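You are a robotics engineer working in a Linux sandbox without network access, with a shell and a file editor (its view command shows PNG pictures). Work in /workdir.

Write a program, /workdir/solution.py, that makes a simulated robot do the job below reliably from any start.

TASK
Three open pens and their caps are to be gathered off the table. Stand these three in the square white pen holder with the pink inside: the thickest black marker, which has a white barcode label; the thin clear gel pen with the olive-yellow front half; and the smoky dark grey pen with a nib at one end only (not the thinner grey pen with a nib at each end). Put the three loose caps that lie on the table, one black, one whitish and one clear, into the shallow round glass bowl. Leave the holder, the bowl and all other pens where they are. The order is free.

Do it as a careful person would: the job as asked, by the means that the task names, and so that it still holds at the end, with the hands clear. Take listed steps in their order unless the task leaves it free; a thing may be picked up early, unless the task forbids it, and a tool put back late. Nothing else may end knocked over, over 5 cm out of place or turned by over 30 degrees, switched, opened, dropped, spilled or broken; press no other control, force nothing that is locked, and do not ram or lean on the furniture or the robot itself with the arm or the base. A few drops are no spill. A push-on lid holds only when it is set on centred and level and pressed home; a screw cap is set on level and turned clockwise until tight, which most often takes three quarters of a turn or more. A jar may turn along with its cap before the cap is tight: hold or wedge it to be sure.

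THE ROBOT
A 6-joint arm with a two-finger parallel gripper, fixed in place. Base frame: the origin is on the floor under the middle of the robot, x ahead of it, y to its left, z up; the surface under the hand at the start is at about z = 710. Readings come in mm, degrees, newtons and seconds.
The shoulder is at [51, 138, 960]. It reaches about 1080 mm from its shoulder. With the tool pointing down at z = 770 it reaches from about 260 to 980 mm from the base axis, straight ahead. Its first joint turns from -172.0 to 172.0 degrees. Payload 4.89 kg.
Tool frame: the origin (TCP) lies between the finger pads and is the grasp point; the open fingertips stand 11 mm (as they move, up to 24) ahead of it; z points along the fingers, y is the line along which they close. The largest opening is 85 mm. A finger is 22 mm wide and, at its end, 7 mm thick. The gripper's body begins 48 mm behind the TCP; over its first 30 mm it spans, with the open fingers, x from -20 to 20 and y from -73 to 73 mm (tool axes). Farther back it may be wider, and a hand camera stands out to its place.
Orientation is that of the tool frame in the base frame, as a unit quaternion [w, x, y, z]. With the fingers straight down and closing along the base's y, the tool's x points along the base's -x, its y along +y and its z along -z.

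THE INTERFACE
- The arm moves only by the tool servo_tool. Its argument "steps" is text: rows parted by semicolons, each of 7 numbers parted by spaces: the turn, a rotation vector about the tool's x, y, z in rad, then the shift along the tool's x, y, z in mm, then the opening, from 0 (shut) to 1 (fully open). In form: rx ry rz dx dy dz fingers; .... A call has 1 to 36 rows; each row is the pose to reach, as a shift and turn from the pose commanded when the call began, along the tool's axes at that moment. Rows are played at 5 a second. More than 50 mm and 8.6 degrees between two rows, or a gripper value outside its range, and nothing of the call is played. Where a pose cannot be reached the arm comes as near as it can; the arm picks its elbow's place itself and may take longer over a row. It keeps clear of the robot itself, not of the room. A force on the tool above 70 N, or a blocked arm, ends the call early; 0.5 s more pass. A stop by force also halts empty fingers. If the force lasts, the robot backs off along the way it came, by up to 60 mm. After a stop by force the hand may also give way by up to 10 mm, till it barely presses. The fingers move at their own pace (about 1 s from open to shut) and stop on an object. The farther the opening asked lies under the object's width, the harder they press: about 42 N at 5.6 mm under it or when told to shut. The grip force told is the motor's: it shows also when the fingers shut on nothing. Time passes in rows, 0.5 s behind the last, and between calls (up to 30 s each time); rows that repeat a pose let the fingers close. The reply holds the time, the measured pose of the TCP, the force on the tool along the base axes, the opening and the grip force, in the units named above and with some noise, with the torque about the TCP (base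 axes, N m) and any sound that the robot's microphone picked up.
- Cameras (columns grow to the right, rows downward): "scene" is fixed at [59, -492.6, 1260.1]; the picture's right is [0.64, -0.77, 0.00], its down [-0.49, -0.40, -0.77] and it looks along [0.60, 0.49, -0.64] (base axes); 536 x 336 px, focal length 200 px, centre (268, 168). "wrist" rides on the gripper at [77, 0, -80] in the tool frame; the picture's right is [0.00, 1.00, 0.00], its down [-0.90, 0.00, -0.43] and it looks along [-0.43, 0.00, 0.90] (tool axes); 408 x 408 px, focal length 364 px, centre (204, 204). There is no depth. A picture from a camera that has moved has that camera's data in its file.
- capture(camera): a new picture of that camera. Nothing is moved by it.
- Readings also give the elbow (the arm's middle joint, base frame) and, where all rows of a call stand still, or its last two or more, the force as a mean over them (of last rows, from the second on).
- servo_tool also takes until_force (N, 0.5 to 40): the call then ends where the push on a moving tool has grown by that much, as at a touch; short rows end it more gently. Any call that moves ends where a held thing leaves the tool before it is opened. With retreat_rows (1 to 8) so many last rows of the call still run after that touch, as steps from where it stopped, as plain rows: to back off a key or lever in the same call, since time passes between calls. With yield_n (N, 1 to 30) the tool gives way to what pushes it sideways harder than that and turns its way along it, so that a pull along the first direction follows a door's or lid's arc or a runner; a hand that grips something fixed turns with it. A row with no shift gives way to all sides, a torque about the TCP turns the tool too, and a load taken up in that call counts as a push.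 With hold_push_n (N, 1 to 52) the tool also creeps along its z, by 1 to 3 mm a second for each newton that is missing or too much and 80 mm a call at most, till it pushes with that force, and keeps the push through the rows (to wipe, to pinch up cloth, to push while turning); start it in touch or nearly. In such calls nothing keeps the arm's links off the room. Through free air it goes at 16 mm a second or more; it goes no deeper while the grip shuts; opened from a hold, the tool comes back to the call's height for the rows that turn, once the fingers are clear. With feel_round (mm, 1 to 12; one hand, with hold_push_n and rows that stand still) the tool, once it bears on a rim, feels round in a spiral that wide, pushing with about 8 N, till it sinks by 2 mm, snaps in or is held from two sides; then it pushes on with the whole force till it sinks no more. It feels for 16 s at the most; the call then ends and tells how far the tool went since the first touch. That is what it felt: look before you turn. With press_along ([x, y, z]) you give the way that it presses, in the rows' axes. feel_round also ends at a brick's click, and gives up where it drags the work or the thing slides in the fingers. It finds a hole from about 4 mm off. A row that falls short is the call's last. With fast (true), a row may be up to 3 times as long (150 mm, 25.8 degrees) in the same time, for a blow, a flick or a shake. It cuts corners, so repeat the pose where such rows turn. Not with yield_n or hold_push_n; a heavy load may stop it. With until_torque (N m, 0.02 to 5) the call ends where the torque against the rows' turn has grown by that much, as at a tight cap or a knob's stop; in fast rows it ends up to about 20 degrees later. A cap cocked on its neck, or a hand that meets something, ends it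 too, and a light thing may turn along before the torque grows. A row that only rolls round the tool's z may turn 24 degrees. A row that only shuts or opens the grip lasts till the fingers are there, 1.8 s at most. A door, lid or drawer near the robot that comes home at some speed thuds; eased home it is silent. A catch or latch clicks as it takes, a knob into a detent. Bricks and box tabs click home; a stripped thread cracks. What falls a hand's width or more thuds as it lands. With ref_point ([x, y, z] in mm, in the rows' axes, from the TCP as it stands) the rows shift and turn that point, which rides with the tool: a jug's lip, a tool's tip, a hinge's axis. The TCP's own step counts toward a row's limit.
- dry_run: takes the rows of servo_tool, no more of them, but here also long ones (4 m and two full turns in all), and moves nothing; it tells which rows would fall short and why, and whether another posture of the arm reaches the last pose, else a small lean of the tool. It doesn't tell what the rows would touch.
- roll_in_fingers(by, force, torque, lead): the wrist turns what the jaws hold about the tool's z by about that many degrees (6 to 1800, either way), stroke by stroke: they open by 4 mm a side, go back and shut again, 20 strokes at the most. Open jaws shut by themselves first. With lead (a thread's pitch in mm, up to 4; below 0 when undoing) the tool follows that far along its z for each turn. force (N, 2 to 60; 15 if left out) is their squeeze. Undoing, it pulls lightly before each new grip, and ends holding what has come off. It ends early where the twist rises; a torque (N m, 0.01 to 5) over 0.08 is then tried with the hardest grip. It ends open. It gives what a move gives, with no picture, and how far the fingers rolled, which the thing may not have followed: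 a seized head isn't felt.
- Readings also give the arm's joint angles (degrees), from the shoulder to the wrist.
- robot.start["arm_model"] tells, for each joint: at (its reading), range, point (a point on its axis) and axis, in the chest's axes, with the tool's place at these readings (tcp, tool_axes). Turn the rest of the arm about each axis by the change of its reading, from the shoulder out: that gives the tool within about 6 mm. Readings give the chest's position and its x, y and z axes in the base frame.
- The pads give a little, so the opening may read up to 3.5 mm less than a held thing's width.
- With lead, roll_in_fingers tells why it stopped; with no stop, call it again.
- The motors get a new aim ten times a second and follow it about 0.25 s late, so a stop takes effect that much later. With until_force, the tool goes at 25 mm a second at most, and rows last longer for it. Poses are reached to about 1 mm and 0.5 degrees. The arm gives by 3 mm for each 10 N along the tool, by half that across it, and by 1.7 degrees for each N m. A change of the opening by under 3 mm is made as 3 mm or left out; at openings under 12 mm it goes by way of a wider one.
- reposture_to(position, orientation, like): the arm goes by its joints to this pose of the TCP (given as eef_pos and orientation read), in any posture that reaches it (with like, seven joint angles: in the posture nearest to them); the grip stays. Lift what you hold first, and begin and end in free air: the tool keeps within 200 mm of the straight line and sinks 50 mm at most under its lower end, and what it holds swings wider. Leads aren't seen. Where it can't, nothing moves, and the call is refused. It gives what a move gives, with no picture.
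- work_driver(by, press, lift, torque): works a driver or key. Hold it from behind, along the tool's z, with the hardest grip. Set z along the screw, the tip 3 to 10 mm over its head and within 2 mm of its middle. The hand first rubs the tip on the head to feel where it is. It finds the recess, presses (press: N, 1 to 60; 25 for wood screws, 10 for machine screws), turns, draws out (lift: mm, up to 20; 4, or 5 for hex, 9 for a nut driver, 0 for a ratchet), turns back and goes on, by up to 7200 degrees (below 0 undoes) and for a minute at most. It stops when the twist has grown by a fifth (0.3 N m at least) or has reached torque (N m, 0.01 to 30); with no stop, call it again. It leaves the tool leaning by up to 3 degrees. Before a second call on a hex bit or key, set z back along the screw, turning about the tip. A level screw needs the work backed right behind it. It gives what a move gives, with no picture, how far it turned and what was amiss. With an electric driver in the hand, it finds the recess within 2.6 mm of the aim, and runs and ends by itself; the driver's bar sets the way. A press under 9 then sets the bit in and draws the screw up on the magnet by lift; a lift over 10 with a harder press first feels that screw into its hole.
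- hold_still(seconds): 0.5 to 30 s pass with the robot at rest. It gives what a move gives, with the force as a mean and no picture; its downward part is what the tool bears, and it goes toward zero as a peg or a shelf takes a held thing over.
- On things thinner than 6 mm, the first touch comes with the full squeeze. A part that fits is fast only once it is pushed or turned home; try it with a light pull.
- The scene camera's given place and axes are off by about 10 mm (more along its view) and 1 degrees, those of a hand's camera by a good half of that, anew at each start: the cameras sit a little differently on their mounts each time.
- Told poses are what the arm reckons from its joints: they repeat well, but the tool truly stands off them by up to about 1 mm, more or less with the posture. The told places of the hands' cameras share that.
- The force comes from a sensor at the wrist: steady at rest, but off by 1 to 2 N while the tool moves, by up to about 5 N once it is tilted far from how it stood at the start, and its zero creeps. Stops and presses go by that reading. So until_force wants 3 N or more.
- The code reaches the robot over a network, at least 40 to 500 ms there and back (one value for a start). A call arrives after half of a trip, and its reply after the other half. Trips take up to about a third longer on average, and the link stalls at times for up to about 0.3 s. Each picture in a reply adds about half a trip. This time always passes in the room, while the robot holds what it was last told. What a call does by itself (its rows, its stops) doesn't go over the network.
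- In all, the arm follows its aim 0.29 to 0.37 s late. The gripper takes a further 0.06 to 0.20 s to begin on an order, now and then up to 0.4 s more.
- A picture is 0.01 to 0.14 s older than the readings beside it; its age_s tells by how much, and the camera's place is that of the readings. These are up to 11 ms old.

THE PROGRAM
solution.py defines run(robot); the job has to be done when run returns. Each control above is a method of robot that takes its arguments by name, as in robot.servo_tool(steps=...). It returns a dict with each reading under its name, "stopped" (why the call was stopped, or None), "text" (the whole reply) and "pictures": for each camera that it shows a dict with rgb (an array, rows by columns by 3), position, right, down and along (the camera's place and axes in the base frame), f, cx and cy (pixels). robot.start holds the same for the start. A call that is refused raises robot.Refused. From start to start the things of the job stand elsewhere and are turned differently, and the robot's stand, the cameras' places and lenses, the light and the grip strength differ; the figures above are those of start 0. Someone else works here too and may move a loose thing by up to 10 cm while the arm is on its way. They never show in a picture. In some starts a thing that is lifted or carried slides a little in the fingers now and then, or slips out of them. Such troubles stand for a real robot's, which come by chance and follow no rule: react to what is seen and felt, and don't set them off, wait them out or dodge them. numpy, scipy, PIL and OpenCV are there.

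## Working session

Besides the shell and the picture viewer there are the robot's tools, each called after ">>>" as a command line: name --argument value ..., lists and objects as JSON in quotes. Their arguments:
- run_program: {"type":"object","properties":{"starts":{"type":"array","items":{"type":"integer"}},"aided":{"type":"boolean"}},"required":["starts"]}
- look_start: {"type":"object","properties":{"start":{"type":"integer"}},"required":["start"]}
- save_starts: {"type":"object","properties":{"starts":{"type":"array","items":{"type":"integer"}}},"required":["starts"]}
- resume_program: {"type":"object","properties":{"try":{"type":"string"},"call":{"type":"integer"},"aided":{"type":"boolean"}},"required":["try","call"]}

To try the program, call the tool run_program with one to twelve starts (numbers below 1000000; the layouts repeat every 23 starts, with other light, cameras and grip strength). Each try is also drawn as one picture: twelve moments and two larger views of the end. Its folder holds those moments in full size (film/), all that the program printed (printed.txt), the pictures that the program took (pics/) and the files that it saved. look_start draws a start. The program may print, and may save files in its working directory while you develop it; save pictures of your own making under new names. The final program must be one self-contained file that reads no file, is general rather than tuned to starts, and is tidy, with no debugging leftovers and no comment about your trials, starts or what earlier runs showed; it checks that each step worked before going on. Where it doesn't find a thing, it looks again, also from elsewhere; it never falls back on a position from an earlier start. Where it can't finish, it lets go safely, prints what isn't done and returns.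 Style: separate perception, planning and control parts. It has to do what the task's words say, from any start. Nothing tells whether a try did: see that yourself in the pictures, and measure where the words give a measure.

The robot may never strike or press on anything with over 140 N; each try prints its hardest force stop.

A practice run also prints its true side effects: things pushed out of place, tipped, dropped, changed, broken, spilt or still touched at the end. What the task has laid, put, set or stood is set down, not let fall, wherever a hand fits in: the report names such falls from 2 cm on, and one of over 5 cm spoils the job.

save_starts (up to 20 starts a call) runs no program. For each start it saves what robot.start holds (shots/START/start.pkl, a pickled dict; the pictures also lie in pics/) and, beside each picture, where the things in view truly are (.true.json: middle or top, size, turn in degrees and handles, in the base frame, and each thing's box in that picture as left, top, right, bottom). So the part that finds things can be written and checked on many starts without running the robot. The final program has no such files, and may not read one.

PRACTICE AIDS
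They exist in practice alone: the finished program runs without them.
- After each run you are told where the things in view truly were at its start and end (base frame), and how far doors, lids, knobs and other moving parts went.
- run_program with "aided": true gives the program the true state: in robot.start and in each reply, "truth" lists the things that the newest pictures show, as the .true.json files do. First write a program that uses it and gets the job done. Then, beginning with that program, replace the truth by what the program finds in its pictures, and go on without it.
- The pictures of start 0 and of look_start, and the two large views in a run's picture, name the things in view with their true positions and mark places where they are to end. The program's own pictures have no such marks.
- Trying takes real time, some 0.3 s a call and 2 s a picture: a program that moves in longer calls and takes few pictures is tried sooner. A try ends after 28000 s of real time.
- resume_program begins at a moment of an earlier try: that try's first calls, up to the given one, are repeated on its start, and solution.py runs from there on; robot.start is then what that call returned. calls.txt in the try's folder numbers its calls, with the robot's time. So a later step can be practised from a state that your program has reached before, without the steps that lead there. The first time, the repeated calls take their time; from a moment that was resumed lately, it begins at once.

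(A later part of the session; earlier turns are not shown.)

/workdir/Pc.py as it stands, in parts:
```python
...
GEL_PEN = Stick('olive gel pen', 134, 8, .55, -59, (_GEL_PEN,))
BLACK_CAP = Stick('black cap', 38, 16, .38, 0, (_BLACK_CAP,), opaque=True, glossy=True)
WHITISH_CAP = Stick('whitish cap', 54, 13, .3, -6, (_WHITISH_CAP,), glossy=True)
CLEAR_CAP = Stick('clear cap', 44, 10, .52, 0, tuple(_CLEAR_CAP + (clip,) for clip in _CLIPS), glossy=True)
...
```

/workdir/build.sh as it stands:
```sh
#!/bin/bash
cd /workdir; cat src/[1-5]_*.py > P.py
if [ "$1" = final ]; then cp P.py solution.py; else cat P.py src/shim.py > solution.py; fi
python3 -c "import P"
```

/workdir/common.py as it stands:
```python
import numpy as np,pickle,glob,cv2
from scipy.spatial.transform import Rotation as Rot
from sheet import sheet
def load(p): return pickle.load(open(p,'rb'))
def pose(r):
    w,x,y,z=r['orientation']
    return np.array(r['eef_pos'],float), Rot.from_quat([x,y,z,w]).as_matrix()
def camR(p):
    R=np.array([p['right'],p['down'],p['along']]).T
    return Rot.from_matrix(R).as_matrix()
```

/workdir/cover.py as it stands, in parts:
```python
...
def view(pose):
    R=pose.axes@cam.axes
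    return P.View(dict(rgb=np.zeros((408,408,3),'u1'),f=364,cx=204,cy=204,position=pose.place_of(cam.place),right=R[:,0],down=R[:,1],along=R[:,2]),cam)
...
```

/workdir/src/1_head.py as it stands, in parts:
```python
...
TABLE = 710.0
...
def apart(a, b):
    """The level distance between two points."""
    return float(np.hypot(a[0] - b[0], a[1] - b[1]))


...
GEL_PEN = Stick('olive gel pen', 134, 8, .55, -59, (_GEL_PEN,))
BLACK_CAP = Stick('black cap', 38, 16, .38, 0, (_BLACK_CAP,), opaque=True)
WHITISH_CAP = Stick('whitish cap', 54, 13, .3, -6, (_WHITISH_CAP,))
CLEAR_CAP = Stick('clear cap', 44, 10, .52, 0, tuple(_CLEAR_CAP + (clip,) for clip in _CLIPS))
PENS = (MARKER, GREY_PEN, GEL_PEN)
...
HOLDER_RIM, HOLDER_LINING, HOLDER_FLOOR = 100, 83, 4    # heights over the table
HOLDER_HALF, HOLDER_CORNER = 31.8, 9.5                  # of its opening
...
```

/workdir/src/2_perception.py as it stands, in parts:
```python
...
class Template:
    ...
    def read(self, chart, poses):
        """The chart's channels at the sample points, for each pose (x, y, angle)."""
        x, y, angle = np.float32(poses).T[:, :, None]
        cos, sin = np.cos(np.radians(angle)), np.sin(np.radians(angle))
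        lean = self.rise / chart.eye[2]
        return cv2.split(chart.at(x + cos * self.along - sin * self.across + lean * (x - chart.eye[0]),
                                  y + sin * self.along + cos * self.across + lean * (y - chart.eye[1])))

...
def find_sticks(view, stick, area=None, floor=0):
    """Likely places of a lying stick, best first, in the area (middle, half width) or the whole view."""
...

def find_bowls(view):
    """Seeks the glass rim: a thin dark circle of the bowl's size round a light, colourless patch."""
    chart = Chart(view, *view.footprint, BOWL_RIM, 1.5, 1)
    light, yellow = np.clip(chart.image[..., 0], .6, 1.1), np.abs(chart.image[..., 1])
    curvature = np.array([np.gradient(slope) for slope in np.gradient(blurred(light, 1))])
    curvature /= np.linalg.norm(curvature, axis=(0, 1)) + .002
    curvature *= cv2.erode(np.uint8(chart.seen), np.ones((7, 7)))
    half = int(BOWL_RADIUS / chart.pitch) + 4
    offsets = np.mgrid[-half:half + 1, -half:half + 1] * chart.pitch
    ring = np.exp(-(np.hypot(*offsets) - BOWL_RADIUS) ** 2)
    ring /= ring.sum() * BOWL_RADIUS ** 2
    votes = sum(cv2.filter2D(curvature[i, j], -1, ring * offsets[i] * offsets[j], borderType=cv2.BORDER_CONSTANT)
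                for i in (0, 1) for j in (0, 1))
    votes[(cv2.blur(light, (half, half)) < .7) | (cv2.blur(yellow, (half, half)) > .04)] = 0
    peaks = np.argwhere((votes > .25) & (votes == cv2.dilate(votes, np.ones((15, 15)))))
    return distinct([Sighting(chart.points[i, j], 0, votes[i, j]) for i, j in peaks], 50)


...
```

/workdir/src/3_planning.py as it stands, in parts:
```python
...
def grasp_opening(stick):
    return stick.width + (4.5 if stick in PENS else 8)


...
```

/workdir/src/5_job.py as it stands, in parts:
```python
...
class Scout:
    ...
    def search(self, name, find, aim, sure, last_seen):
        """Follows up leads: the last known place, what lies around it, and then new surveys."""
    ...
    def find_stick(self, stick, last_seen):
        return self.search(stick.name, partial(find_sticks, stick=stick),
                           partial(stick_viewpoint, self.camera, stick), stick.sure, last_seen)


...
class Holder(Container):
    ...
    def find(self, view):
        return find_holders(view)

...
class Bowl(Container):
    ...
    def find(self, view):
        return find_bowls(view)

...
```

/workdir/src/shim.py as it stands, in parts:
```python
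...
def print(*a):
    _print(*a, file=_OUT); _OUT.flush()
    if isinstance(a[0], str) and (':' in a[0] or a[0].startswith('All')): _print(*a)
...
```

```bash
cd /workdir && cat src/5_job.py src/shim.py
```

```text
# ======================================================================================
# The job
# ======================================================================================

def best_of(sightings, least):
    return sightings[0] if sightings and sightings[0].score > least else None


def is_near(sighting):
    return 300 < apart(sighting.centre, (0, 0)) < 1090


class Scout:
    """Moves the camera about to find things."""

    def __init__(self, arm):
        self.arm = arm
        self.camera = Camera.as_told(arm.reading)
        self.view = self.viewpoint = None   # the latest ones
        self.overview = []
        self.sweeps = 0
        self.inland = None      # a place well inside the table

    def look(self):
        self.view = View(self.arm.picture(), self.camera, self.arm.gap)
        return self.view

    def look_from(self, pose):
        self.arm.travel(pose, opening=None if self.arm.hold else OPEN)
        self.viewpoint = pose
        return self.look()

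    def tour(self, poses):
        """The views from those poses that are in reach, if need be with the hand tilted outwards."""
        views = []
        for pose in poses:
            tilted = (replace(pose, pitch=pose.pitch + tilt) for tilt in (0, 12, 24, 36))
            pose = next(filter(self.arm.can_reach, tilted), None)
            if pose:
                views.append(self.look_from(pose))
        return views

    def survey(self):
        self.overview = self.tour(survey_viewpoints(self.camera, self.sweeps))
        self.sweeps += 1
        return self.overview

    def calibrate(self):
        """Corrects the camera's mount by looking at the pens from all sides."""
        for _ in range(2):
            leads = [replace(lead, score=lead.score / pen.sure)
                     for view in self.survey() for pen in PENS for lead in find_sticks(view, pen)
                     if is_near(lead)]
            for lead in distinct(leads, 80)[:2]:
                views = self.tour(calibration_viewpoints(self.camera, lead.centre))
                camera = calibrate(views, lead.centre) if len(views) > 3 else None
                if camera:
                    self.camera, self.inland = camera, lead.centre
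                    self.overview = [View(view.picture, camera) for view in self.overview]
                    return
        raise Trouble('the camera could not be calibrated')

    def close_in(self, find, aim, sure, lead):
        """Looks closely at a lead, until the thing is seen surely and about where the camera was aimed."""
        for retry in range(3):
            seen = best_of([s for view in self.tour([aim(lead, retry)]) for s in find(view)], sure / 2)
            if seen is None or seen.score > sure and apart(seen.centre, lead.centre) < 35:
                return seen
            lead = seen
        return None

    def search(self, name, find, aim, sure, last_seen):
        """Follows up leads: the last known place, what lies around it, and then new surveys."""
        def leads_in(views):
            leads = distinct([s for view in views for s in find(view) if s.score > .4 * sure and is_near(s)], 30)
            return [lead for lead in leads[:3] if lead.score > leads[0].score / 2]

        def all_leads():
            known = [last_seen] if last_seen else leads_in(self.overview)
            if known:
                yield known[0]
                yield from leads_in(self.tour(nearby_viewpoints(self.camera, known[0].centre)))
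                yield from known[1:]
            if not self.arm.hold:
                yield from leads_in(self.survey())
                yield from leads_in(self.survey())

        for lead in all_leads():
            found = self.close_in(find, aim, sure, lead)
            if found:
                return found
        raise (Trouble if self.arm.hold else NotFound)(f'the {name} was not found')

    def find_stick(self, stick, last_seen):
        return self.search(stick.name, partial(find_sticks, stick=stick),
                           partial(stick_viewpoint, self.camera, stick), stick.sure, last_seen)


class Container:
    """Keeps track of a container, and of how it looked inside when it was last seen."""

    def __init__(self, arm, scout):
        self.arm, self.scout = arm, scout
        self.sighting = self.view = self.viewpoint = None
        self.yaw = None     # kept from thing to thing, so that each has a place of its own

    def locate(self):
        self.sighting = self.scout.search(self.NAME, self.find, self.aim, self.SURE, self.sighting)
        self.view, self.viewpoint = self.scout.view, self.scout.viewpoint
        self.yaw = self.facing()

    def has_more(self):
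        """Looks again from the same pose; tells whether something has come in."""
        before, self.view = self.view, self.scout.look_from(self.viewpoint)
        print('covered', changed_area(before, self.view, at_height(self.sighting.centre, self.LEVEL), self.RADIUS))
        return changed_area(before, self.view, at_height(self.sighting.centre, self.LEVEL), self.RADIUS) > 80


class Holder(Container):
    NAME, SURE, LEVEL, RADIUS = 'holder', .72, HOLDER_RIM, 38

    def find(self, view):
        return find_holders(view)

    def aim(self, lead, retry):
        return holder_viewpoint(self.scout.camera, lead, retry)

    def facing(self):
        return holder_facing(self.sighting, self.yaw)

    def receive(self, hold):
        """Stands the held pen in the holder, nib down."""
        for attempt in range(len(PLACE_SHIFTS)):
            self.locate()
            dipped, standing = standing_poses(hold, self.sighting, self.yaw, attempt)
            self.arm.move(dipped.raised_to(HIGH - 15), step=25)
            if not self.arm.feel(dipped, step=4) and self.surrounds_pen():
                self.arm.feel(standing, step=2.5)
                if self.arm.pose.height < max(standing.height + 4, HOLDER_FLOOR + 16):
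                    self.arm.release()
                    here = self.arm.pose
                    self.arm.move(here.shifted(-45 * here.axes[:, 2] + 10 * UP), step=8)
                    self.arm.rise(HIGH + 20)
                    return
            print('again', self.arm.pose.height)
            self.arm.rise(HIGH - 15, step=10)
        raise Trouble('it would not go into the holder')

    def surrounds_pen(self):
        hidden = hidden_lining(self.scout.look(), self.sighting)
        print('dipped', hidden)
        return hidden < .75


class Bowl(Container):
    NAME, SURE, LEVEL, RADIUS = 'bowl', .5, BOWL_FLOOR + 5, BOWL_RADIUS - 9

    def find(self, view):
        return find_bowls(view)

    def aim(self, lead, retry):
        return bowl_viewpoint(self.scout.inland, lead, retry)

    def facing(self):
        return wrist_yaw(self.viewpoint.yaw if self.yaw is None else self.yaw, self.sighting.centre)

    def receive(self, hold):
        """Lays the held cap in the bowl, whose floor is felt to be higher than the table."""
        for attempt in range(len(PLACE_SHIFTS)):
            self.locate()
            goal = laying_pose(hold, self.sighting, self.yaw, attempt)
            self.arm.move(goal.raised_to(LOW), step=25)
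            self.arm.feel(goal.raised_to(-4))
            print('touch', self.arm.pose.height - hold.taken_at.height)
            if BOWL_FLOOR / 2 < self.arm.pose.height - hold.taken_at.height < BOWL_FLOOR + 18:
                self.arm.release()
                self.arm.rise(LOW + 15, step=10)
                return
            self.arm.rise(LOW, step=10)
        raise Trouble('it would not go into the bowl')


class Job:
    ATTEMPTS = 6

    def __init__(self, robot):
        self.arm = Arm(robot)
        self.scout = Scout(self.arm)
        self.holder, self.bowl = Holder(self.arm, self.scout), Bowl(self.arm, self.scout)
        self.last_seen = {}
        self.left = list(PENS + CAPS)

    def run(self):
        self.scout.calibrate()
        for stick in 2 * self.left:
            if stick in self.left and self.gather(stick, self.holder if stick in PENS else self.bowl):
                self.left.remove(stick)
        self.arm.rise(HIGH + 50)

    def gather(self, stick, container):
        """Brings a pen or a cap into its container; tells whether it got there."""
        for attempt in range(self.ATTEMPTS):
            try:
                if self.deliver(stick, container, attempt):
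                    return True
            except Trouble as trouble:
                print(f'{stick.name}: {trouble}')
                self.free_hand()
                if isinstance(trouble, NotFound):
                    break
        return False

    def deliver(self, stick, container, attempt):
        if container.sighting is None:
            container.locate()
        sighting = self.last_seen[stick] = self.scout.find_stick(stick, self.last_seen.get(stick))
        if apart(sighting.centre, container.sighting.centre) < BOWL_RADIUS - 12 and stick in CAPS:
            return True
        try:
            self.pick(stick, self.hover(stick, sighting, attempt), attempt)
            container.receive(self.arm.hold)
        except Slipped as slip:
            print(f'{stick.name}: {slip}')
        self.last_seen[stick] = replace(sighting, centre=at_height(self.arm.let_go_at, 0))
        return apart(self.arm.let_go_at, container.sighting.centre) < 80 and container.has_more()

    def hover(self, stick, sighting, attempt):
        """Brings the open hand over the stick until a fresh picture shows it where it was expected."""
        for _ in range(3):
            view = self.scout.look_from(hover_pose(stick, sighting, attempt))
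            seen = find_sticks(view, stick, (sighting.centre, stick.length / 2 + 50))
            best = best_of(seen, stick.sure / 2)
            if best and apart(best.centre, sighting.centre) < 6 and abs(wrap(best.angle - sighting.angle, 180)) < 12:
                return best
            sighting = best_of(seen, stick.sure)
            if sighting is None:
                break
        raise Trouble('it is no longer where it was')

    def pick(self, stick, sighting, attempt):
        grasp = grasp_pose(stick, sighting, attempt)
        self.arm.move(grasp.raised_to(26), step=8, opening=grasp_opening(stick))
        self.arm.feel(grasp.raised_to(-4))
        touch = self.arm.pose.anchored(grasp.anchor).height
        if touch > 3 + attempt:
            raise Trouble('the fingers came down on something')
        self.arm.move(grasp.raised_to(touch + grasp_height(stick) * (touch < 3)))
        if not self.arm.grip(Hold.from_grasp(stick, sighting, self.arm.pose)):
            raise Trouble('the fingers did not get it')
        self.arm.move(grasp.raised_to(LOW), step=12)

    def free_hand(self):
        """Sets down what is held where it was taken, and lifts the hand."""
        if self.arm.hold:
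            place = self.arm.hold.taken_at
            with suppress(Trouble):
                self.arm.travel(place.shifted(30 * UP))
                self.arm.feel(place.shifted(-4 * UP))
        with suppress(Trouble):
            if self.arm.hold:
                self.arm.feel(self.arm.pose.raised_to(-4), step=4)
        with suppress(Trouble):
            self.arm.release()
            self.arm.rise(HIGH, step=15)


def run(robot):
    job = Job(robot)
    try:
        job.run()
    except Trouble as trouble:
        print(trouble)
    if job.left:
        print('Not done: ' + ', '.join(stick.name for stick in job.left))
    else:
        print('All three pens stand in the holder and all three caps lie in the bowl.')


# ---- development shim ----
import pickle as _pk, sys as _sys, time as _time, traceback as _tb
_run = run
_LOG = []
_NAMES = ('thick black marker','grey rollerball pen','olive gel pen','thick marker cap','rollerball cap','olive gel pen cap','pen holder','frosted glass bowl')
_OUT = open('dev.txt', 'w')
_print = print
def print(*a):
    _print(*a, file=_OUT); _OUT.flush()
    if isinstance(a[0], str) and (':' in a[0] or a[0].startswith('All')): _print(*a)
def _who():
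    f = _sys._getframe(2); n = []
    while f and f.f_code.co_name != 'run':
        n.append(f.f_code.co_name); f = f.f_back
    return '/'.join(x for x in n[::-1] if x[0] not in '_<')
class _Spy:
    def __init__(s, robot): s.r = robot; s.start = robot.start; s.Refused = robot.Refused; s.n = 0; s.T = {}; s.last = robot.start
    def servo_tool(s, **k):
        r = s.r.servo_tool(**k); s.n += 1; s.last = r
        _print(s.n, _who(), r['time_s'], r['eef_pos'], r['finger_gap'], r['ft_force'], r['joint angles'][-1], (r['stopped'] or '')[:150], file=_OUT)
        s.truth(r)
        return r
    def dry_run(s, **k):
        r = s.r.dry_run(**k); s.n += 1
        if s.n < 3 or 'short' in r['text']: _print(s.n, 'dry', r['text'][:150], file=_OUT)
        return r
    def capture(s, **k):
        r = s.r.capture(**k); s.n += 1
        _LOG.append((_who(), dict(r, n=s.n, last={k: v for k, v in s.last.items() if k != 'pictures'})))
        _print(s.n, _who(), 'PIC', len(_LOG) - 1, file=_OUT)
        s.truth(r)
        return r
    def truth(s, r):
        for t in r.get('truth', []):
            now = (t['centre'], t.get('yaw'), t.get('tilt'))
            if s.T.get(t['name']) != now and (t['name'] in s.T or t['name'] in _NAMES): _print('   truth', t['name'], now, file=_OUT)
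            s.T[t['name']] = now
    def __getattr__(s, k): return getattr(s.r, k)
def _wrap(name):
    f = globals()[name]
    def g(view, *a, **k):
        out = f(view, *a, **k)
        _print('   ', name, (a[0] if a else k['stick']).name if a or k else '', [(np.round(s.centre[:2], 1).tolist(), round(float(s.angle), 1), round(float(s.score), 2)) for s in out[:2]], file=_OUT)
        return out
    globals()[name] = g
for _n in ('find_sticks', 'find_holders', 'find_bowls'): _wrap(_n)
_cal = calibrate
def calibrate(v, c):
    cam = _cal(v, c); _print('    calibrated', cam and (cam.error * [1, 1, 1, 57.3, 57.3, 57.3]).round(2), file=_OUT)
    _pk.dump(cam and (cam.place, cam.axes, cam.error), open('cam.pkl', 'wb')); return cam
def run(robot):
    t = _time.process_time()
    try: _run(_Spy(robot))
    except Exception: _tb.print_exc(file=_OUT); _print(_tb.format_exc()[-600:])
    finally:
        _print('cpu', round(_time.process_time() - t), file=_OUT); _OUT.close(); _pk.dump(_LOG, open('log.pkl', 'wb'))
```

```bash
cd /workdir && cp -r src src_v2 && python3 - <<'EOF'
import re
def sub(f, a, b):
    s = open(f).read(); assert s.count(a) == 1, (f, a, s.count(a)); open(f, 'w').write(s.replace(a, b))
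h='src/1_head.py'
sub(h, "(_BLACK_CAP,), opaque=True)", "(_BLACK_CAP,), opaque=True, glossy=True)")
sub(h, "(_WHITISH_CAP,))", "(_WHITISH_CAP,), glossy=True)")
p='src/3_planning.py'
sub(p, """    return stick.width + (4.5 if stick in PENS else 8)
""", """    \"\"\"Narrow for the pens, which lie close together; wide for the caps whose angle is hard to see.\"\"\"
    return stick.width + {BLACK_CAP: 8, CLEAR_CAP: 10, WHITISH_CAP: 16}.get(stick, 4.5)
""")
EOF
cat rep.py judge.py; ls runs; cat ev.py
```

```text
import sys,re,glob
for pat in sys.argv[1:]:
  for d in sorted(glob.glob(f'runs/{pat}*')):
    T=open(d+'/dev.txt').read().splitlines(); out=[]; who=''
    for l in T:
        if ' PIC ' in l: who=l; n=l.split()[-1]
        elif l.startswith('    find_') and ('close_in' in who or 'hover' in who):
            sc=re.findall(r', (-?[\d.]+)\)',l); nm=l.split('[')[0].split()
            tag={'find_holders':'H','find_bowls':'B'}.get(nm[0]) or (nm[1][0]+nm[-1][0])
            out.append(f"{tag}{'h' if 'hover' in who else ''}#{n}:"+'/'.join(x[1:] if x[0]=='0' else x for x in sc)); who=''
        elif re.match(r'(rise|dipped|touch|covered|again) ',l): w=l.split(); out.append(w[0]+'='+','.join(f'{float(x):.2f}' for x in w[1:]))
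        elif ' dry would' in l: out.append('DRY')
        elif 'grip/set' in l: out.append('gap='+re.search(r'\] ([\d.]+) \[',l).group(1))
        elif re.match(r'[a-zA-Z]',l): out.append('\n  >> '+l[:150]+'\n')
    print(d,' '.join(out))
import sys,re,glob,numpy as np
N=('thick black marker','grey rollerball pen','olive gel pen','thick marker cap','rollerball cap','olive gel pen cap')
for pat in sys.argv[1:]:
  for d in sorted(glob.glob(f'runs/{pat}*')):
    T={};F={}
    for l in open(d+'/dev.txt'):
        m=re.match(r'   truth (.*?) (\(\[.*)',l)
        if m: T[m[1]]=eval(m[2]); F.setdefault(m[1],T[m[1]])
    o=[]
    for n in N:
        c=np.array(T[n][0]); h=np.array(T['pen holder' if n in N[:3] else 'frosted glass bowl'][0])
        o.append(f"{np.hypot(*(c-h)[:2]):.0f}/{c[2]-710:.0f}/{T[n][2]}")
    print(d,*o,'| moved:',[(n,round(float(np.linalg.norm(np.subtract(T[n][0],F[n][0]))))) for n in T if n not in N and np.linalg.norm(np.subtract(T[n][0],F[n][0]))>1.5])
003_start0
004_start0
005_start1
005_start11
005_start14
005_start16
005_start2
005_start5
005_start8
005_start9
006_start12
006_start17
006_start22
006_start3
006_start6
007_start0
008_start0
009_start1
009_start2
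009_start3
009_start4
010_start10
010_start5
010_start6
010_start7
010_start8
010_start9
import sys,time,importlib
from common import *
mod=sys.argv[1]; P=importlib.import_module(mod)
import os; FAST=os.environ.get('FAST')
S=load('set.pkl')
def seg_dist(p,c,ang,L):
    d=(p-c)[:2]; u=P.heading(ang)[:2]; return np.linalg.norm(d-np.clip(d@u,-L/2,L/2)*u)
for name in sys.argv[2:]:
    st=getattr(P,name); R=[]; t0=time.time()
    for tag,w,pic,cam,gap,T in S:
        if name not in T: continue
        if FAST and ('survey' in w or 'calibrate' in w or 'has_' in w or tag.startswith('008') and int(tag.split('#')[1])>60): continue
        v=P.View(pic,P.Camera(*cam),gap); c,yaw,tilt=T[name]
        F=[s for s in P.find_sticks(v,st) if 300<P.apart(s.centre,(0,0))<1090]
        ang=(yaw or 0)+90; lying=c[2]<721 and yaw is not None
        pts=c+np.linspace(-st.length/2-4,st.length/2+4,9)[None,:,None]*P.heading(ang)
        vis=lying and v.sample(v.unhidden,pts).min()>0
        near=np.linalg.norm(v.place-v.cast(v.middle,0))<345
        tr=[s for s in F if P.apart(s.centre,c)<8]
        fl=[s for s in F if not(c[2]<730 and (seg_dist(s.centre,c,ang,st.length+st.length*.6)<9))]
        e=(tr[0].centre-c) if tr else np.zeros(3)
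        R.append(dict(tag=tag,w=w,near=near,vis=vis,true=tr[0].score if tr else 0,top=bool(tr) and F[0] is tr[0],false=fl[0].score if fl else 0,fs=fl[0] if fl else None,
             along=e@P.heading(ang),across=e@P.heading(ang+90),dang=P.wrap(tr[0].angle-ang,180) if tr else 0,ts=tr[0] if tr else None))
    pickle.dump(R,open(f'ev_{mod}_{name}.pkl','wb'))
    for near in (1,0)[:1 if FAST else 2]:
        a=sorted([r for r in R if r['near']==near and r['vis']],key=lambda r:r['true']); b=sorted([r for r in R if r['near']==near],key=lambda r:-r['false'])
        print(mod,name,'near' if near else 'far ',len(a),'true low',[round(r['true'],2) for r in a[:7]],'q',np.round(np.percentile([r['true'] for r in a],[10,25,50]),2),'nottop',sum(not r['top'] for r in a),'| false',[round(r['false'],2) for r in b[:7]],
          '| err95',np.round(np.percentile(np.abs([[r['along'],r['across'],r['dang']] for r in a]),95,axis=0),1))
    print('  secs',round(time.time()-t0),flush=True)
```

View /workdir/start0/pics/000_scene.png

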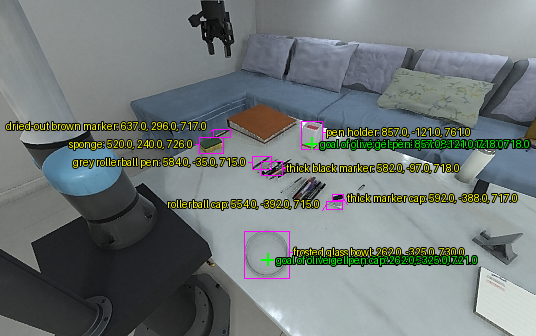

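```bash
cd /workdir && export OMP_NUM_THREADS=1 OPENBLAS_NUM_THREADS=1 && python3 rep.py 010_start5 010_start6; cat lp.py; python3 - <<'EOF'
import json,glob,numpy as np
for s in (0,1,2,3,7,12,19):
    T={}
    for f in glob.glob(f'shots/{s}/pics/*.true.json'):
        d=json.load(open(f)); d=d if isinstance(d,list) else d.get('things',d)
        for t in d: T[t['name']]=t
    if s==0: print(list(T))
    print(s,[(n[:14],T[n]['centre'][:2],T[n].get('yaw')) for n in T if 'cap' in n])
EOF
```

```text
runs/010_start5 H#15:.97 bm#16:.54/.19 bmh#17:.66/.26 gap=16.5 H#18:.98 dipped=0.19 covered=1194.00 sp#21:.26 sph#22:.74/.38 gap=10.3 H#23:.92 dipped=0.36 covered=273.00 op#26:.87/.69 oph#27:.92/.34 gap=7.9 H#28:.91 dipped=0.37 covered=239.00 B#31:.88 bc#32:.67/.08 bch#33:.49 gap=17.2 B#34:.84 touch=7.90 covered=1073.00 wc#36:.43/.2 wch#37:.54/.26 gap=11.7 B#38:.83 touch=8.08 covered=630.00 cc#40:.81 cch#41:.74 gap=10.3 B#42:.85 touch=7.40 covered=448.00 
  >> All three pens stand in the holder and all three caps lie in the bowl.
 
  >> cpu 30

runs/010_start6 H#15:.98 bm#16:.48/.17 bmh#17:.65/.25 gap=16.5 H#18:.98 dipped=0.11 covered=1132.00 sp#21:.37 sph#22:.62/.31 gap=10.5 H#23:.94 dipped=0.30 covered=348.00 op#26:.8/.64 oph#27:.91/.33 gap=8.0 H#28:.93 dipped=0.30 covered=186.00 B#31:.85 bc#32:.65/.13 bch#33:.49/.11 gap=16.8 B#34:.77 touch=7.90 covered=1059.00 wc#36:.39/.21 wch#37:.47/.21 gap=11.5 B#38:.79 touch=7.81 covered=729.00 cc#40:.83 cch#41:.76 gap=8.8 B#42:.78 touch=9.70 covered=495.00 
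  >> All three pens stand in the holder and all three caps lie in the bowl.
 
  >> cpu 30

import sys
from common import *
L=load(f'runs/{sys.argv[1]}/log.pkl'); idx=[int(x) for x in sys.argv[2].split(',')]
sheet([np.clip(L[i][1]['pictures']['wrist']['rgb']*max(1,130/np.median(L[i][1]['pictures']['wrist']['rgb'])),0,255).astype('u1') for i in idx],'v/a.png',min(4,len(idx)),int(sys.argv[3]) if len(sys.argv)>3 else 340,[f'{i} '+'/'.join(L[i][0].split('/')[1:3]) for i in idx])
['thick black marker', 'pen holder', 'thick marker cap', 'frosted glass bowl', 'grey rollerball pen', 'rollerball cap', 'olive gel pen', 'sponge', 'dried-out brown marker']
0 [('thick marker c', [592.0, -388.0], -125.0), ('rollerball cap', [554.0, -392.0], 12.0)]
1 [('thick marker c', [642.0, -387.0], -125.0), ('rollerball cap', [604.0, -392.0], 12.0), ('long double ma', [602.0, -117.0], 81.0)]
2 [('thick marker c', [592.0, -337.0], -125.0), ('rollerball cap', [554.0, -342.0], 12.0), ('olive gel pen ', [700.0, -386.0], 81.0)]
3 [('long double ma', [602.0, -117.0], 81.0)]
7 [('thick marker c', [592.0, -388.0], -125.0), ('rollerball cap', [554.0, -392.0], 12.0), ('olive gel pen ', [700.0, -436.0], 81.0), ('short black tw', [508.0, -319.0], 90.0), ('short grey twi', [510.0, -277.0], 92.0), ('short fine lin', [506.0, -299.0], 90.0)]
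12 [('thick marker c', [642.0, -388.0], -125.0), ('rollerball cap', [604.0, -392.0], 12.0), ('olive gel pen ', [750.0, -436.0], 81.0), ('long double ma', [602.0, -117.0], 81.0)]
19 [('thick marker c', [642.0, -387.0], -125.0), ('rollerball cap', [604.0, -392.0], 12.0), ('long double ma', [602.0, -117.0], 81.0)]
```

```bash
cd /workdir && export OMP_NUM_THREADS=1 OPENBLAS_NUM_THREADS=1 && python3 lp.py 010_start5 17,21,22,27,33,36,37,41 400
```

```text
(no output)
```

View /workdir/v/a.png

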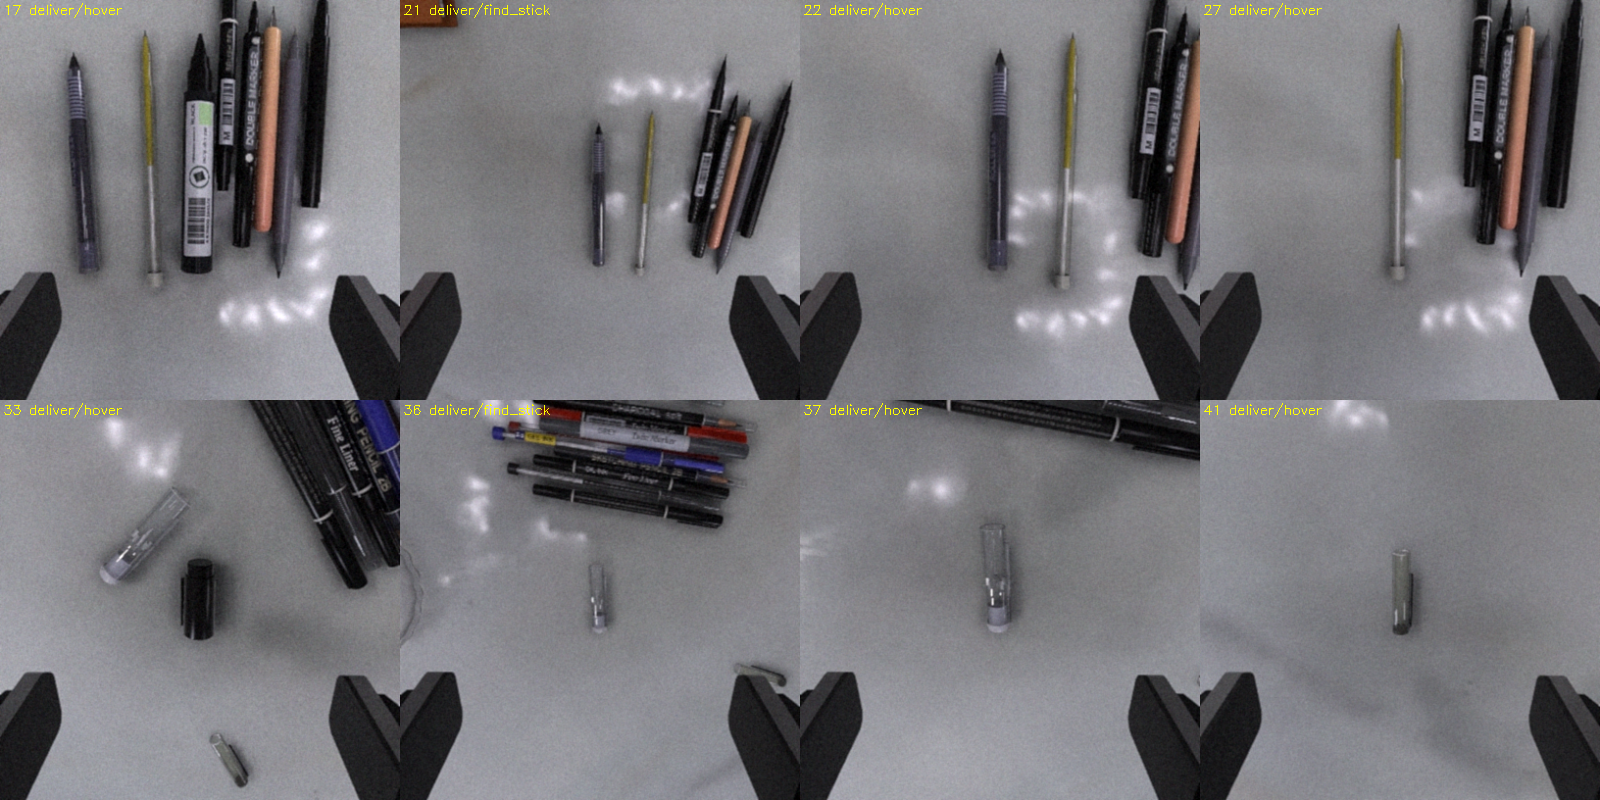

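```bash
cd /workdir && python3 - <<'EOF'
def sub(f, a, b):
    s = open(f).read(); assert s.count(a) == 1, (f, a, s.count(a)); open(f, 'w').write(s.replace(a, b))
p='src/2_perception.py'
sub(p, '''def find_bowls(view):''', '''def is_behind(holder, sighting, view):
    """Tells whether the line of sight to a place on the table runs through the holder."""
    shares = np.linspace(0, HOLDER_RIM + 20, 8)[:, None] / (view.place[2] - TABLE)
    line = sighting.centre + shares * (view.place - sighting.centre)
    return min(apart(point, holder.centre) for point in line) < HOLDER_HALF + 8


def find_bowls(view):''')
j='src/5_job.py'
sub(j, '''    def find_stick(self, stick, last_seen):
        return self.search(stick.name, partial(find_sticks, stick=stick),
                           partial(stick_viewpoint, self.camera, stick), stick.sure, last_seen)

''', '')
sub(j, '''        sighting = self.last_seen[stick] = self.scout.find_stick(stick, self.last_seen.get(stick))
''', '''        sighting = self.last_seen[stick] = self.scout.search(
            stick.name, partial(self.find, stick), partial(stick_viewpoint, self.scout.camera, stick),
            stick.sure, self.last_seen.get(stick))
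''')
sub(j, '''    def hover(self, stick''', '''    def find(self, stick, view, area=None):
        """Likely places of a stick, but for those where the holder is what the camera sees."""
        holder = self.holder.sighting
        return [seen for seen in find_sticks(view, stick, area) if not (holder and is_behind(holder, seen, view))]

    def hover(self, stick''')
sub(j, "seen = find_sticks(view, stick, (sighting.centre", "seen = self.find(stick, view, (sighting.centre")
EOF
./build.sh; grep -n "floor" src/2_perception.py
```

```text
252:def find_sticks(view, stick, area=None, floor=0):
255:    height = floor + stick.width / 2
```

>>> run_program --starts '[11,12,13,14,15,16]' --aided true

```text
start 11: the program ran to its end; ended at 472 s after 209 calls; force stops 0; side effects: none; picture: runs/011_start11/film.png
truly, at the start (base frame, mm): thick black marker middle [632.0, -97.0, 718.0], turned -97.0 degrees; pen holder middle [1008.0, -75.0, 761.0], turned 16.0 degrees; thick marker cap middle [642.0, -388.0, 717.0], turned -125.0 degrees; frosted glass bowl middle [395.0, -695.0, 730.0], turned 19.0 degrees; grey rollerball pen middle [634.0, -35.0, 715.0], turned -92.0 degrees; rollerball cap middle [604.0, -392.0, 715.0], turned 12.0 degrees; olive gel pen middle [633.0, -71.0, 714.0], turned -94.0 degrees; olive gel pen cap middle [750.0, -436.0, 714.0], turned 81.0 degrees
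truly, at the end (base frame, mm): thick black marker middle [1020.0, -54.0, 775.0], turned 111.0 degrees; pen holder middle [1008.0, -75.0, 761.0], turned 16.0 degrees; thick marker cap middle [395.0, -720.0, 725.0], turned -21.0 degrees; frosted glass bowl middle [395.0, -695.0, 730.0], turned 19.0 degrees; grey rollerball pen middle [1035.0, -89.0, 772.0], turned 93.0 degrees; rollerball cap middle [379.0, -690.0, 725.0], turned -108.0 degrees; olive gel pen cap middle [414.0, -676.0, 722.0], turned 161.0 degrees; scribble pad middle [575.0, -885.0, 715.0], turned -94.0 degrees; phone stand middle [752.0, -824.0, 747.0], turned -114.0 degrees
truly, parts that move: broad pen nib turns from 0 (shut) to 2 (open) degrees: 0 at the start, 0 to 0 on the way, 0 at the end; album cover turns from 0 (shut) to 178 (open) degrees: -0 at the start, -0 to -0 on the way, -0 at the end
All three pens stand in the holder and all three caps lie in the bowl.

start 12: the program ran to its end; ended at 641 s after 269 calls; force stops 0; side effects: none; picture: runs/011_start12/film.png
truly, at the start (base frame, mm): thick black marker middle [632.0, -97.0, 718.0], turned -97.0 degrees; pen holder middle [794.0, -91.0, 761.0], turned 75.0 degrees; thick marker cap middle [642.0, -388.0, 717.0], turned -125.0 degrees; frosted glass bowl middle [327.0, -299.0, 730.0], turned -166.0 degrees; grey rollerball pen middle [634.0, -35.0, 715.0], turned -92.0 degrees; rollerball cap middle [604.0, -392.0, 715.0], turned 12.0 degrees; olive gel pen middle [633.0, -71.0, 714.0], turned -94.0 degrees; olive gel pen cap middle [750.0, -436.0, 714.0], turned 81.0 degrees; sponge middle [570.0, 240.0, 726.0]; dried-out brown marker middle [687.0, 296.0, 717.0], turned -90.0 degrees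; long double marker cap middle [602.0, -117.0, 716.0], turned 81.0 degrees; black brush pen middle [673.0, -116.0, 715.0], turned -98.0 degrees; black double marker middle [667.0, -128.0, 715.0], turned -99.0 degrees; peach gel pen middle [646.0, -135.0, 715.0], turned -99.0 degrees; grey twin-tip pen middle [637.0, -145.0, 714.0], turned -100.0 degrees; black sign pen middle [657.0, -162.0, 715.0], turned -99.0 degrees
truly, at the end (base frame, mm): thick black marker middle [816.0, -80.0, 775.0], turned 83.0 degrees; pen holder middle [794.0, -91.0, 761.0], turned 75.0 degrees; thick marker cap middle [315.0, -321.0, 725.0], turned -52.0 degrees; frosted glass bowl middle [327.0, -299.0, 730.0], turned -166.0 degrees; grey rollerball pen middle [811.0, -116.0, 772.0], turned 66.0 degrees; rollerball cap middle [317.0, -287.0, 725.0], turned -139.0 degrees; olive gel pen cap middle [352.0, -293.0, 722.0], turned 129.0 degrees; short red twin marker cap middle [558.0, -270.0, 714.0], turned 92.0 degrees; short black twin marker cap middle [558.0, -319.0, 714.0], turned 90.0 degrees; white gel pen middle [586.0, -244.0, 714.0], turned -90.0 degrees; blue gel pen middle [590.0, -286.0, 719.0], turned -89.0 degrees; red gel pen middle [592.0, -280.0, 714.0], turned -88.0 degrees; frosted gel pen middle [600.0, -220.0, 714.0], turned -97.0 degrees; black gel pen middle [598.0, -308.0, 714.0], turned -90.0 degrees; black charcoal pencil middle [608.0, -259.0, 714.0], turned -88.0 degrees; grey twin marker middle [624.0, -274.0, 721.0], turned -88.0 degrees
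truly, parts that move: broad pen nib turns from 0 (shut) to 2 (open) degrees: 0 at the start, 0 to 0 on the way, 0 at the end; album cover turns from 0 (shut) to 178 (open) degrees: -0 at the start, -0 to -0 on the way, -0 at the end; pen button slides from 0 (shut) to 5 (open) mm: -0 at the start, -0 to -0 on the way, -0 at the end
olive gel pen: it slipped out of the fingers
clear cap: it slipped out of the fingers
All three pens stand in the holder and all three caps lie in the bowl.

start 13: the program ran to its end; ended at 500 s after 203 calls; force stops 0; side effects: none; picture: runs/011_start13/film.png
truly, at the start (base frame, mm): thick black marker middle [632.0, -97.0, 718.0], turned -97.0 degrees; pen holder middle [862.0, -88.0, 761.0], turned -153.0 degrees; thick marker cap middle [642.0, -388.0, 717.0], turned -125.0 degrees; frosted glass bowl middle [278.0, -523.0, 730.0], turned -84.0 degrees; grey rollerball pen middle [634.0, -35.0, 715.0], turned -92.0 degrees; rollerball cap middle [604.0, -392.0, 715.0], turned 12.0 degrees; olive gel pen middle [633.0, -71.0, 714.0], turned -94.0 degrees; olive gel pen cap middle [750.0, -436.0, 714.0], turned 81.0 degrees; short grey twin marker cap middle [560.0, -277.0, 721.0], turned 92.0 degrees; broad pen nib middle [576.0, -134.0, 714.0], turned to 0.0 degrees (shut 0.0, open 2.0); white gel pen middle [586.0, -244.0, 714.0], turned -90.0 degrees; short red twin marker cap middle [558.0, -270.0, 714.0], turned 92.0 degrees; frosted gel pen middle [600.0, -220.0, 714.0], turned -97.0 degrees; blue gel pen middle [590.0, -286.0, 719.0], turned -89.0 degrees; short fine liner cap middle [556.0, -299.0, 714.0], turned 90.0 degrees; long double marker cap middle [602.0, -117.0, 716.0], turned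 81.0 degrees
truly, at the end (base frame, mm): thick black marker middle [870.0, -66.0, 775.0], turned 124.0 degrees; pen holder middle [862.0, -88.0, 761.0], turned -153.0 degrees; thick marker cap middle [271.0, -548.0, 725.0], turned -38.0 degrees; frosted glass bowl middle [278.0, -523.0, 730.0], turned -84.0 degrees; rollerball cap middle [265.0, -515.0, 723.0], turned 143.0 degrees; olive gel pen cap middle [300.0, -512.0, 722.0], turned 143.0 degrees; black gel pen middle [598.0, -308.0, 714.0], turned -90.0 degrees; blue gel pen middle [590.0, -286.0, 719.0], turned -89.0 degrees; black twin marker middle [622.0, -319.0, 714.0], turned -90.0 degrees; black fine liner middle [621.0, -299.0, 714.0], turned -90.0 degrees; dark sketching pencil middle [619.0, -291.0, 714.0], turned -90.0 degrees; grey twin marker middle [624.0, -274.0, 721.0], turned -88.0 degrees; black charcoal pencil middle [608.0, -259.0, 714.0], turned -88.0 degrees; frosted gel pen middle [600.0, -220.0, 714.0], turned -97.0 degrees
truly, parts that move: broad pen nib turns from 0 (shut) to 2 (open) degrees: 0 at the start, 0 to 0 on the way, 0 at the end; album cover turns from 0 (shut) to 178 (open) degrees: -0 at the start, -0 to -0 on the way, -0 at the end; pen button slides from 0 (shut) to 5 (open) mm: -0 at the start, -0 to -0 on the way, -0 at the end; third album page turns from 0 (shut) to 152 (open) degrees: -0 at the start, -0 to -0 on the way, -0 at the end
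All three pens stand in the holder and all three caps lie in the bowl.

start 14: the program ran to its end; ended at 503 s after 203 calls; force stops 0; side effects: none; picture: runs/011_start14/film.png
truly, at the start (base frame, mm): thick black marker middle [582.0, -97.0, 718.0], turned -97.0 degrees; pen holder middle [733.0, -206.0, 761.0], turned 89.0 degrees; thick marker cap middle [592.0, -387.0, 717.0], turned -125.0 degrees; frosted glass bowl middle [251.0, -296.0, 730.0], turned 35.0 degrees; grey rollerball pen middle [584.0, -35.0, 715.0], turned -92.0 degrees; rollerball cap middle [554.0, -392.0, 715.0], turned 12.0 degrees; olive gel pen middle [583.0, -71.0, 714.0], turned -94.0 degrees; olive gel pen cap middle [700.0, -436.0, 714.0], turned 81.0 degrees; short black twin marker cap middle [508.0, -318.0, 714.0], turned 90.0 degrees; short fine liner cap middle [506.0, -299.0, 714.0], turned 90.0 degrees; short grey twin marker cap middle [510.0, -276.0, 721.0], turned 92.0 degrees
truly, at the end (base frame, mm): thick black marker middle [750.0, -189.0, 775.0], turned 97.0 degrees; pen holder middle [733.0, -206.0, 761.0], turned 89.0 degrees; thick marker cap middle [236.0, -317.0, 725.0], turned -53.0 degrees; frosted glass bowl middle [249.0, -296.0, 730.0], turned 36.0 degrees; rollerball cap middle [240.0, -283.0, 723.0], turned 129.0 degrees; olive gel pen cap middle [274.0, -289.0, 722.0], turned 128.0 degrees; short grey twin marker cap middle [510.0, -276.0, 721.0], turned 92.0 degrees; short red twin marker cap middle [508.0, -270.0, 714.0], turned 92.0 degrees; white gel pen middle [536.0, -244.0, 714.0], turned -90.0 degrees; blue gel pen middle [540.0, -286.0, 719.0], turned -89.0 degrees; red gel pen middle [543.0, -280.0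, 714.0], turned -88.0 degrees; frosted gel pen middle [550.0, -219.0, 714.0], turned -97.0 degrees; black gel pen middle [548.0, -308.0, 714.0], turned -90.0 degrees; black charcoal pencil middle [558.0, -259.0, 714.0], turned -88.0 degrees; grey twin marker middle [574.0, -274.0, 721.0], turned -88.0 degrees; red twin marker middle [573.0, -268.0, 715.0], turned -88.0 degrees
truly, parts that move: broad pen nib turns from 0 (shut) to 2 (open) degrees: 0 at the start, 0 to 0 on the way, 0 at the end; album cover turns from 0 (shut) to 178 (open) degrees: -0 at the start, -0 to -0 on the way, -0 at the end; pen button slides from 0 (shut) to 5 (open) mm: -0 at the start, -0 to -0 on the way, -0 at the end; left table drawer slides from 0 (shut) to 280 (open) mm: -0 at the start, -0 to -0 on the way, -0 at the end
All three pens stand in the holder and all three caps lie in the bowl.

start 15: the program ran to its end; ended at 527 s after 204 calls; force stops 0; side effects: none; picture: runs/011_start15/film.png
truly, at the start (base frame, mm): thick black marker middle [682.0, -97.0, 718.0], turned -97.0 degrees; pen holder middle [923.0, -46.0, 761.0], turned -78.0 degrees; frosted glass bowl middle [329.0, -319.0, 730.0], turned 129.0 degrees; grey rollerball pen middle [684.0, -35.0, 715.0], turned -92.0 degrees; olive gel pen middle [683.0, -71.0, 714.0], turned -94.0 degrees; broad pen nib middle [626.0, -134.0, 714.0], turned to 0.0 degrees (shut 0.0, open 2.0); long double marker cap middle [652.0, -117.0, 716.0], turned 81.0 degrees; grey twin-tip pen middle [687.0, -144.0, 714.0], turned -100.0 degrees; peach gel pen middle [696.0, -135.0, 715.0], turned -99.0 degrees; black double marker middle [717.0, -128.0, 715.0], turned -99.0 degrees; black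 brush pen middle [723.0, -116.0, 715.0], turned -98.0 degrees; black sign pen middle [707.0, -161.0, 715.0], turned -99.0 degrees; frosted gel pen middle [650.0, -219.0, 714.0], turned -97.0 degrees; white gel pen middle [636.0, -244.0, 714.0], turned -90.0 degrees; short grey twin marker cap middle [610.0, -276.0, 721.0], turned 92.0 degrees; short red twin marker cap middle [608.0, -270.0, 714.0], turned 92.0 degrees
truly, at the end (base frame, mm): thick black marker middle [936.0, -26.0, 775.0], turned 108.0 degrees; pen holder middle [923.0, -46.0, 761.0], turned -78.0 degrees; thick marker cap middle [317.0, -341.0, 725.0], turned -55.0 degrees; frosted glass bowl middle [329.0, -319.0, 730.0], turned 129.0 degrees; grey rollerball pen middle [948.0, -61.0, 772.0], turned 63.0 degrees; rollerball cap middle [318.0, -306.0, 723.0], turned 132.0 degrees; olive gel pen cap middle [354.0, -311.0, 722.0], turned 129.0 degrees; short grey twin marker cap middle [610.0, -276.0, 721.0], turned 92.0 degrees; short red twin marker cap middle [608.0, -270.0, 714.0], turned 92.0 degrees; blue gel pen middle [640.0, -286.0, 719.0], turned -89.0 degrees; white gel pen middle [636.0, -244.0, 714.0], turned -90.0 degrees; red gel pen middle [643.0, -280.0, 714.0], turned -88.0 degrees; black gel pen middle [648.0, -308.0, 714.0], turned -90.0 degrees; frosted gel pen middle [650.0, -219.0, 714.0], turned -97.0 degrees; black charcoal pencil middle [658.0, -259.0, 714.0], turned -88.0 degrees; grey twin marker middle [674.0, -274.0, 721.0], turned -88.0 degrees
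truly, parts that move: broad pen nib turns from 0 (shut) to 2 (open) degrees: 0 at the start, 0 to 0 on the way, 0 at the end; album cover turns from 0 (shut) to 178 (open) degrees: -0 at the start, -0 to -0 on the way, -0 at the end; third album page turns from 0 (shut) to 152 (open) degrees: -0 at the start, -0 to -0 on the way, -0 at the end; pen button slides from 0 (shut) to 5 (open) mm: -0 at the start, -0 to -0 on the way, -0 at the end; left table drawer slides from 0 (shut) to 280 (open) mm: -0 at the start, -0 to -0 on the way, -0 at the end
All three pens stand in the holder and all three caps lie in the bowl.

start 16: the program ran to its end; ended at 662 s after 239 calls; force stops 0; side effects: none; picture: runs/011_start16/film.png
truly, at the start (base frame, mm): thick black marker middle [632.0, -97.0, 718.0], turned -97.0 degrees; pen holder middle [996.0, -110.0, 761.0], turned 53.0 degrees; thick marker cap middle [642.0, -387.0, 717.0], turned -125.0 degrees; frosted glass bowl middle [419.0, -634.0, 730.0], turned 56.0 degrees; grey rollerball pen middle [634.0, -35.0, 715.0], turned -92.0 degrees; rollerball cap middle [604.0, -392.0, 715.0], turned 12.0 degrees; olive gel pen middle [633.0, -71.0, 714.0], turned -94.0 degrees
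truly, at the end (base frame, mm): thick black marker middle [1021.0, -107.0, 775.0], turned 55.0 degrees; pen holder middle [996.0, -110.0, 761.0], turned 52.0 degrees; thick marker cap middle [420.0, -659.0, 725.0], turned -21.0 degrees; frosted glass bowl middle [419.0, -634.0, 730.0], turned 57.0 degrees; grey rollerball pen middle [1002.0, -140.0, 772.0], turned 48.0 degrees; rollerball cap middle [404.0, -630.0, 723.0], turned 161.0 degrees; olive gel pen cap middle [438.0, -616.0, 722.0], turned 160.0 degrees; black twin marker middle [622.0, -318.0, 714.0], turned -90.0 degrees; grey twin marker middle [624.0, -274.0, 721.0], turned -88.0 degrees; red twin marker middle [623.0, -268.0, 715.0], turned -88.0 degrees; black charcoal pencil middle [608.0, -259.0, 714.0], turned -88.0 degrees; white gel pen middle [586.0, -244.0, 714.0], turned -90.0 degrees; scribble pad middle [575.0, -885.0, 715.0], turned -94.0 degrees; frosted gel pen middle [600.0, -219.0, 714.0], turned -97.0 degrees
truly, parts that move: broad pen nib turns from 0 (shut) to 2 (open) degrees: 0 at the start, 0 to 0 on the way, 0 at the end; album cover turns from 0 (shut) to 178 (open) degrees: -0 at the start, -0 to -0 on the way, -0 at the end; pen button slides from 0 (shut) to 5 (open) mm: -0 at the start, -0 to -0 on the way, -0 at the end
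olive gel pen: it slipped out of the fingers
olive gel pen: it slipped out of the fingers
All three pens stand in the holder and all three caps lie in the bowl.
```

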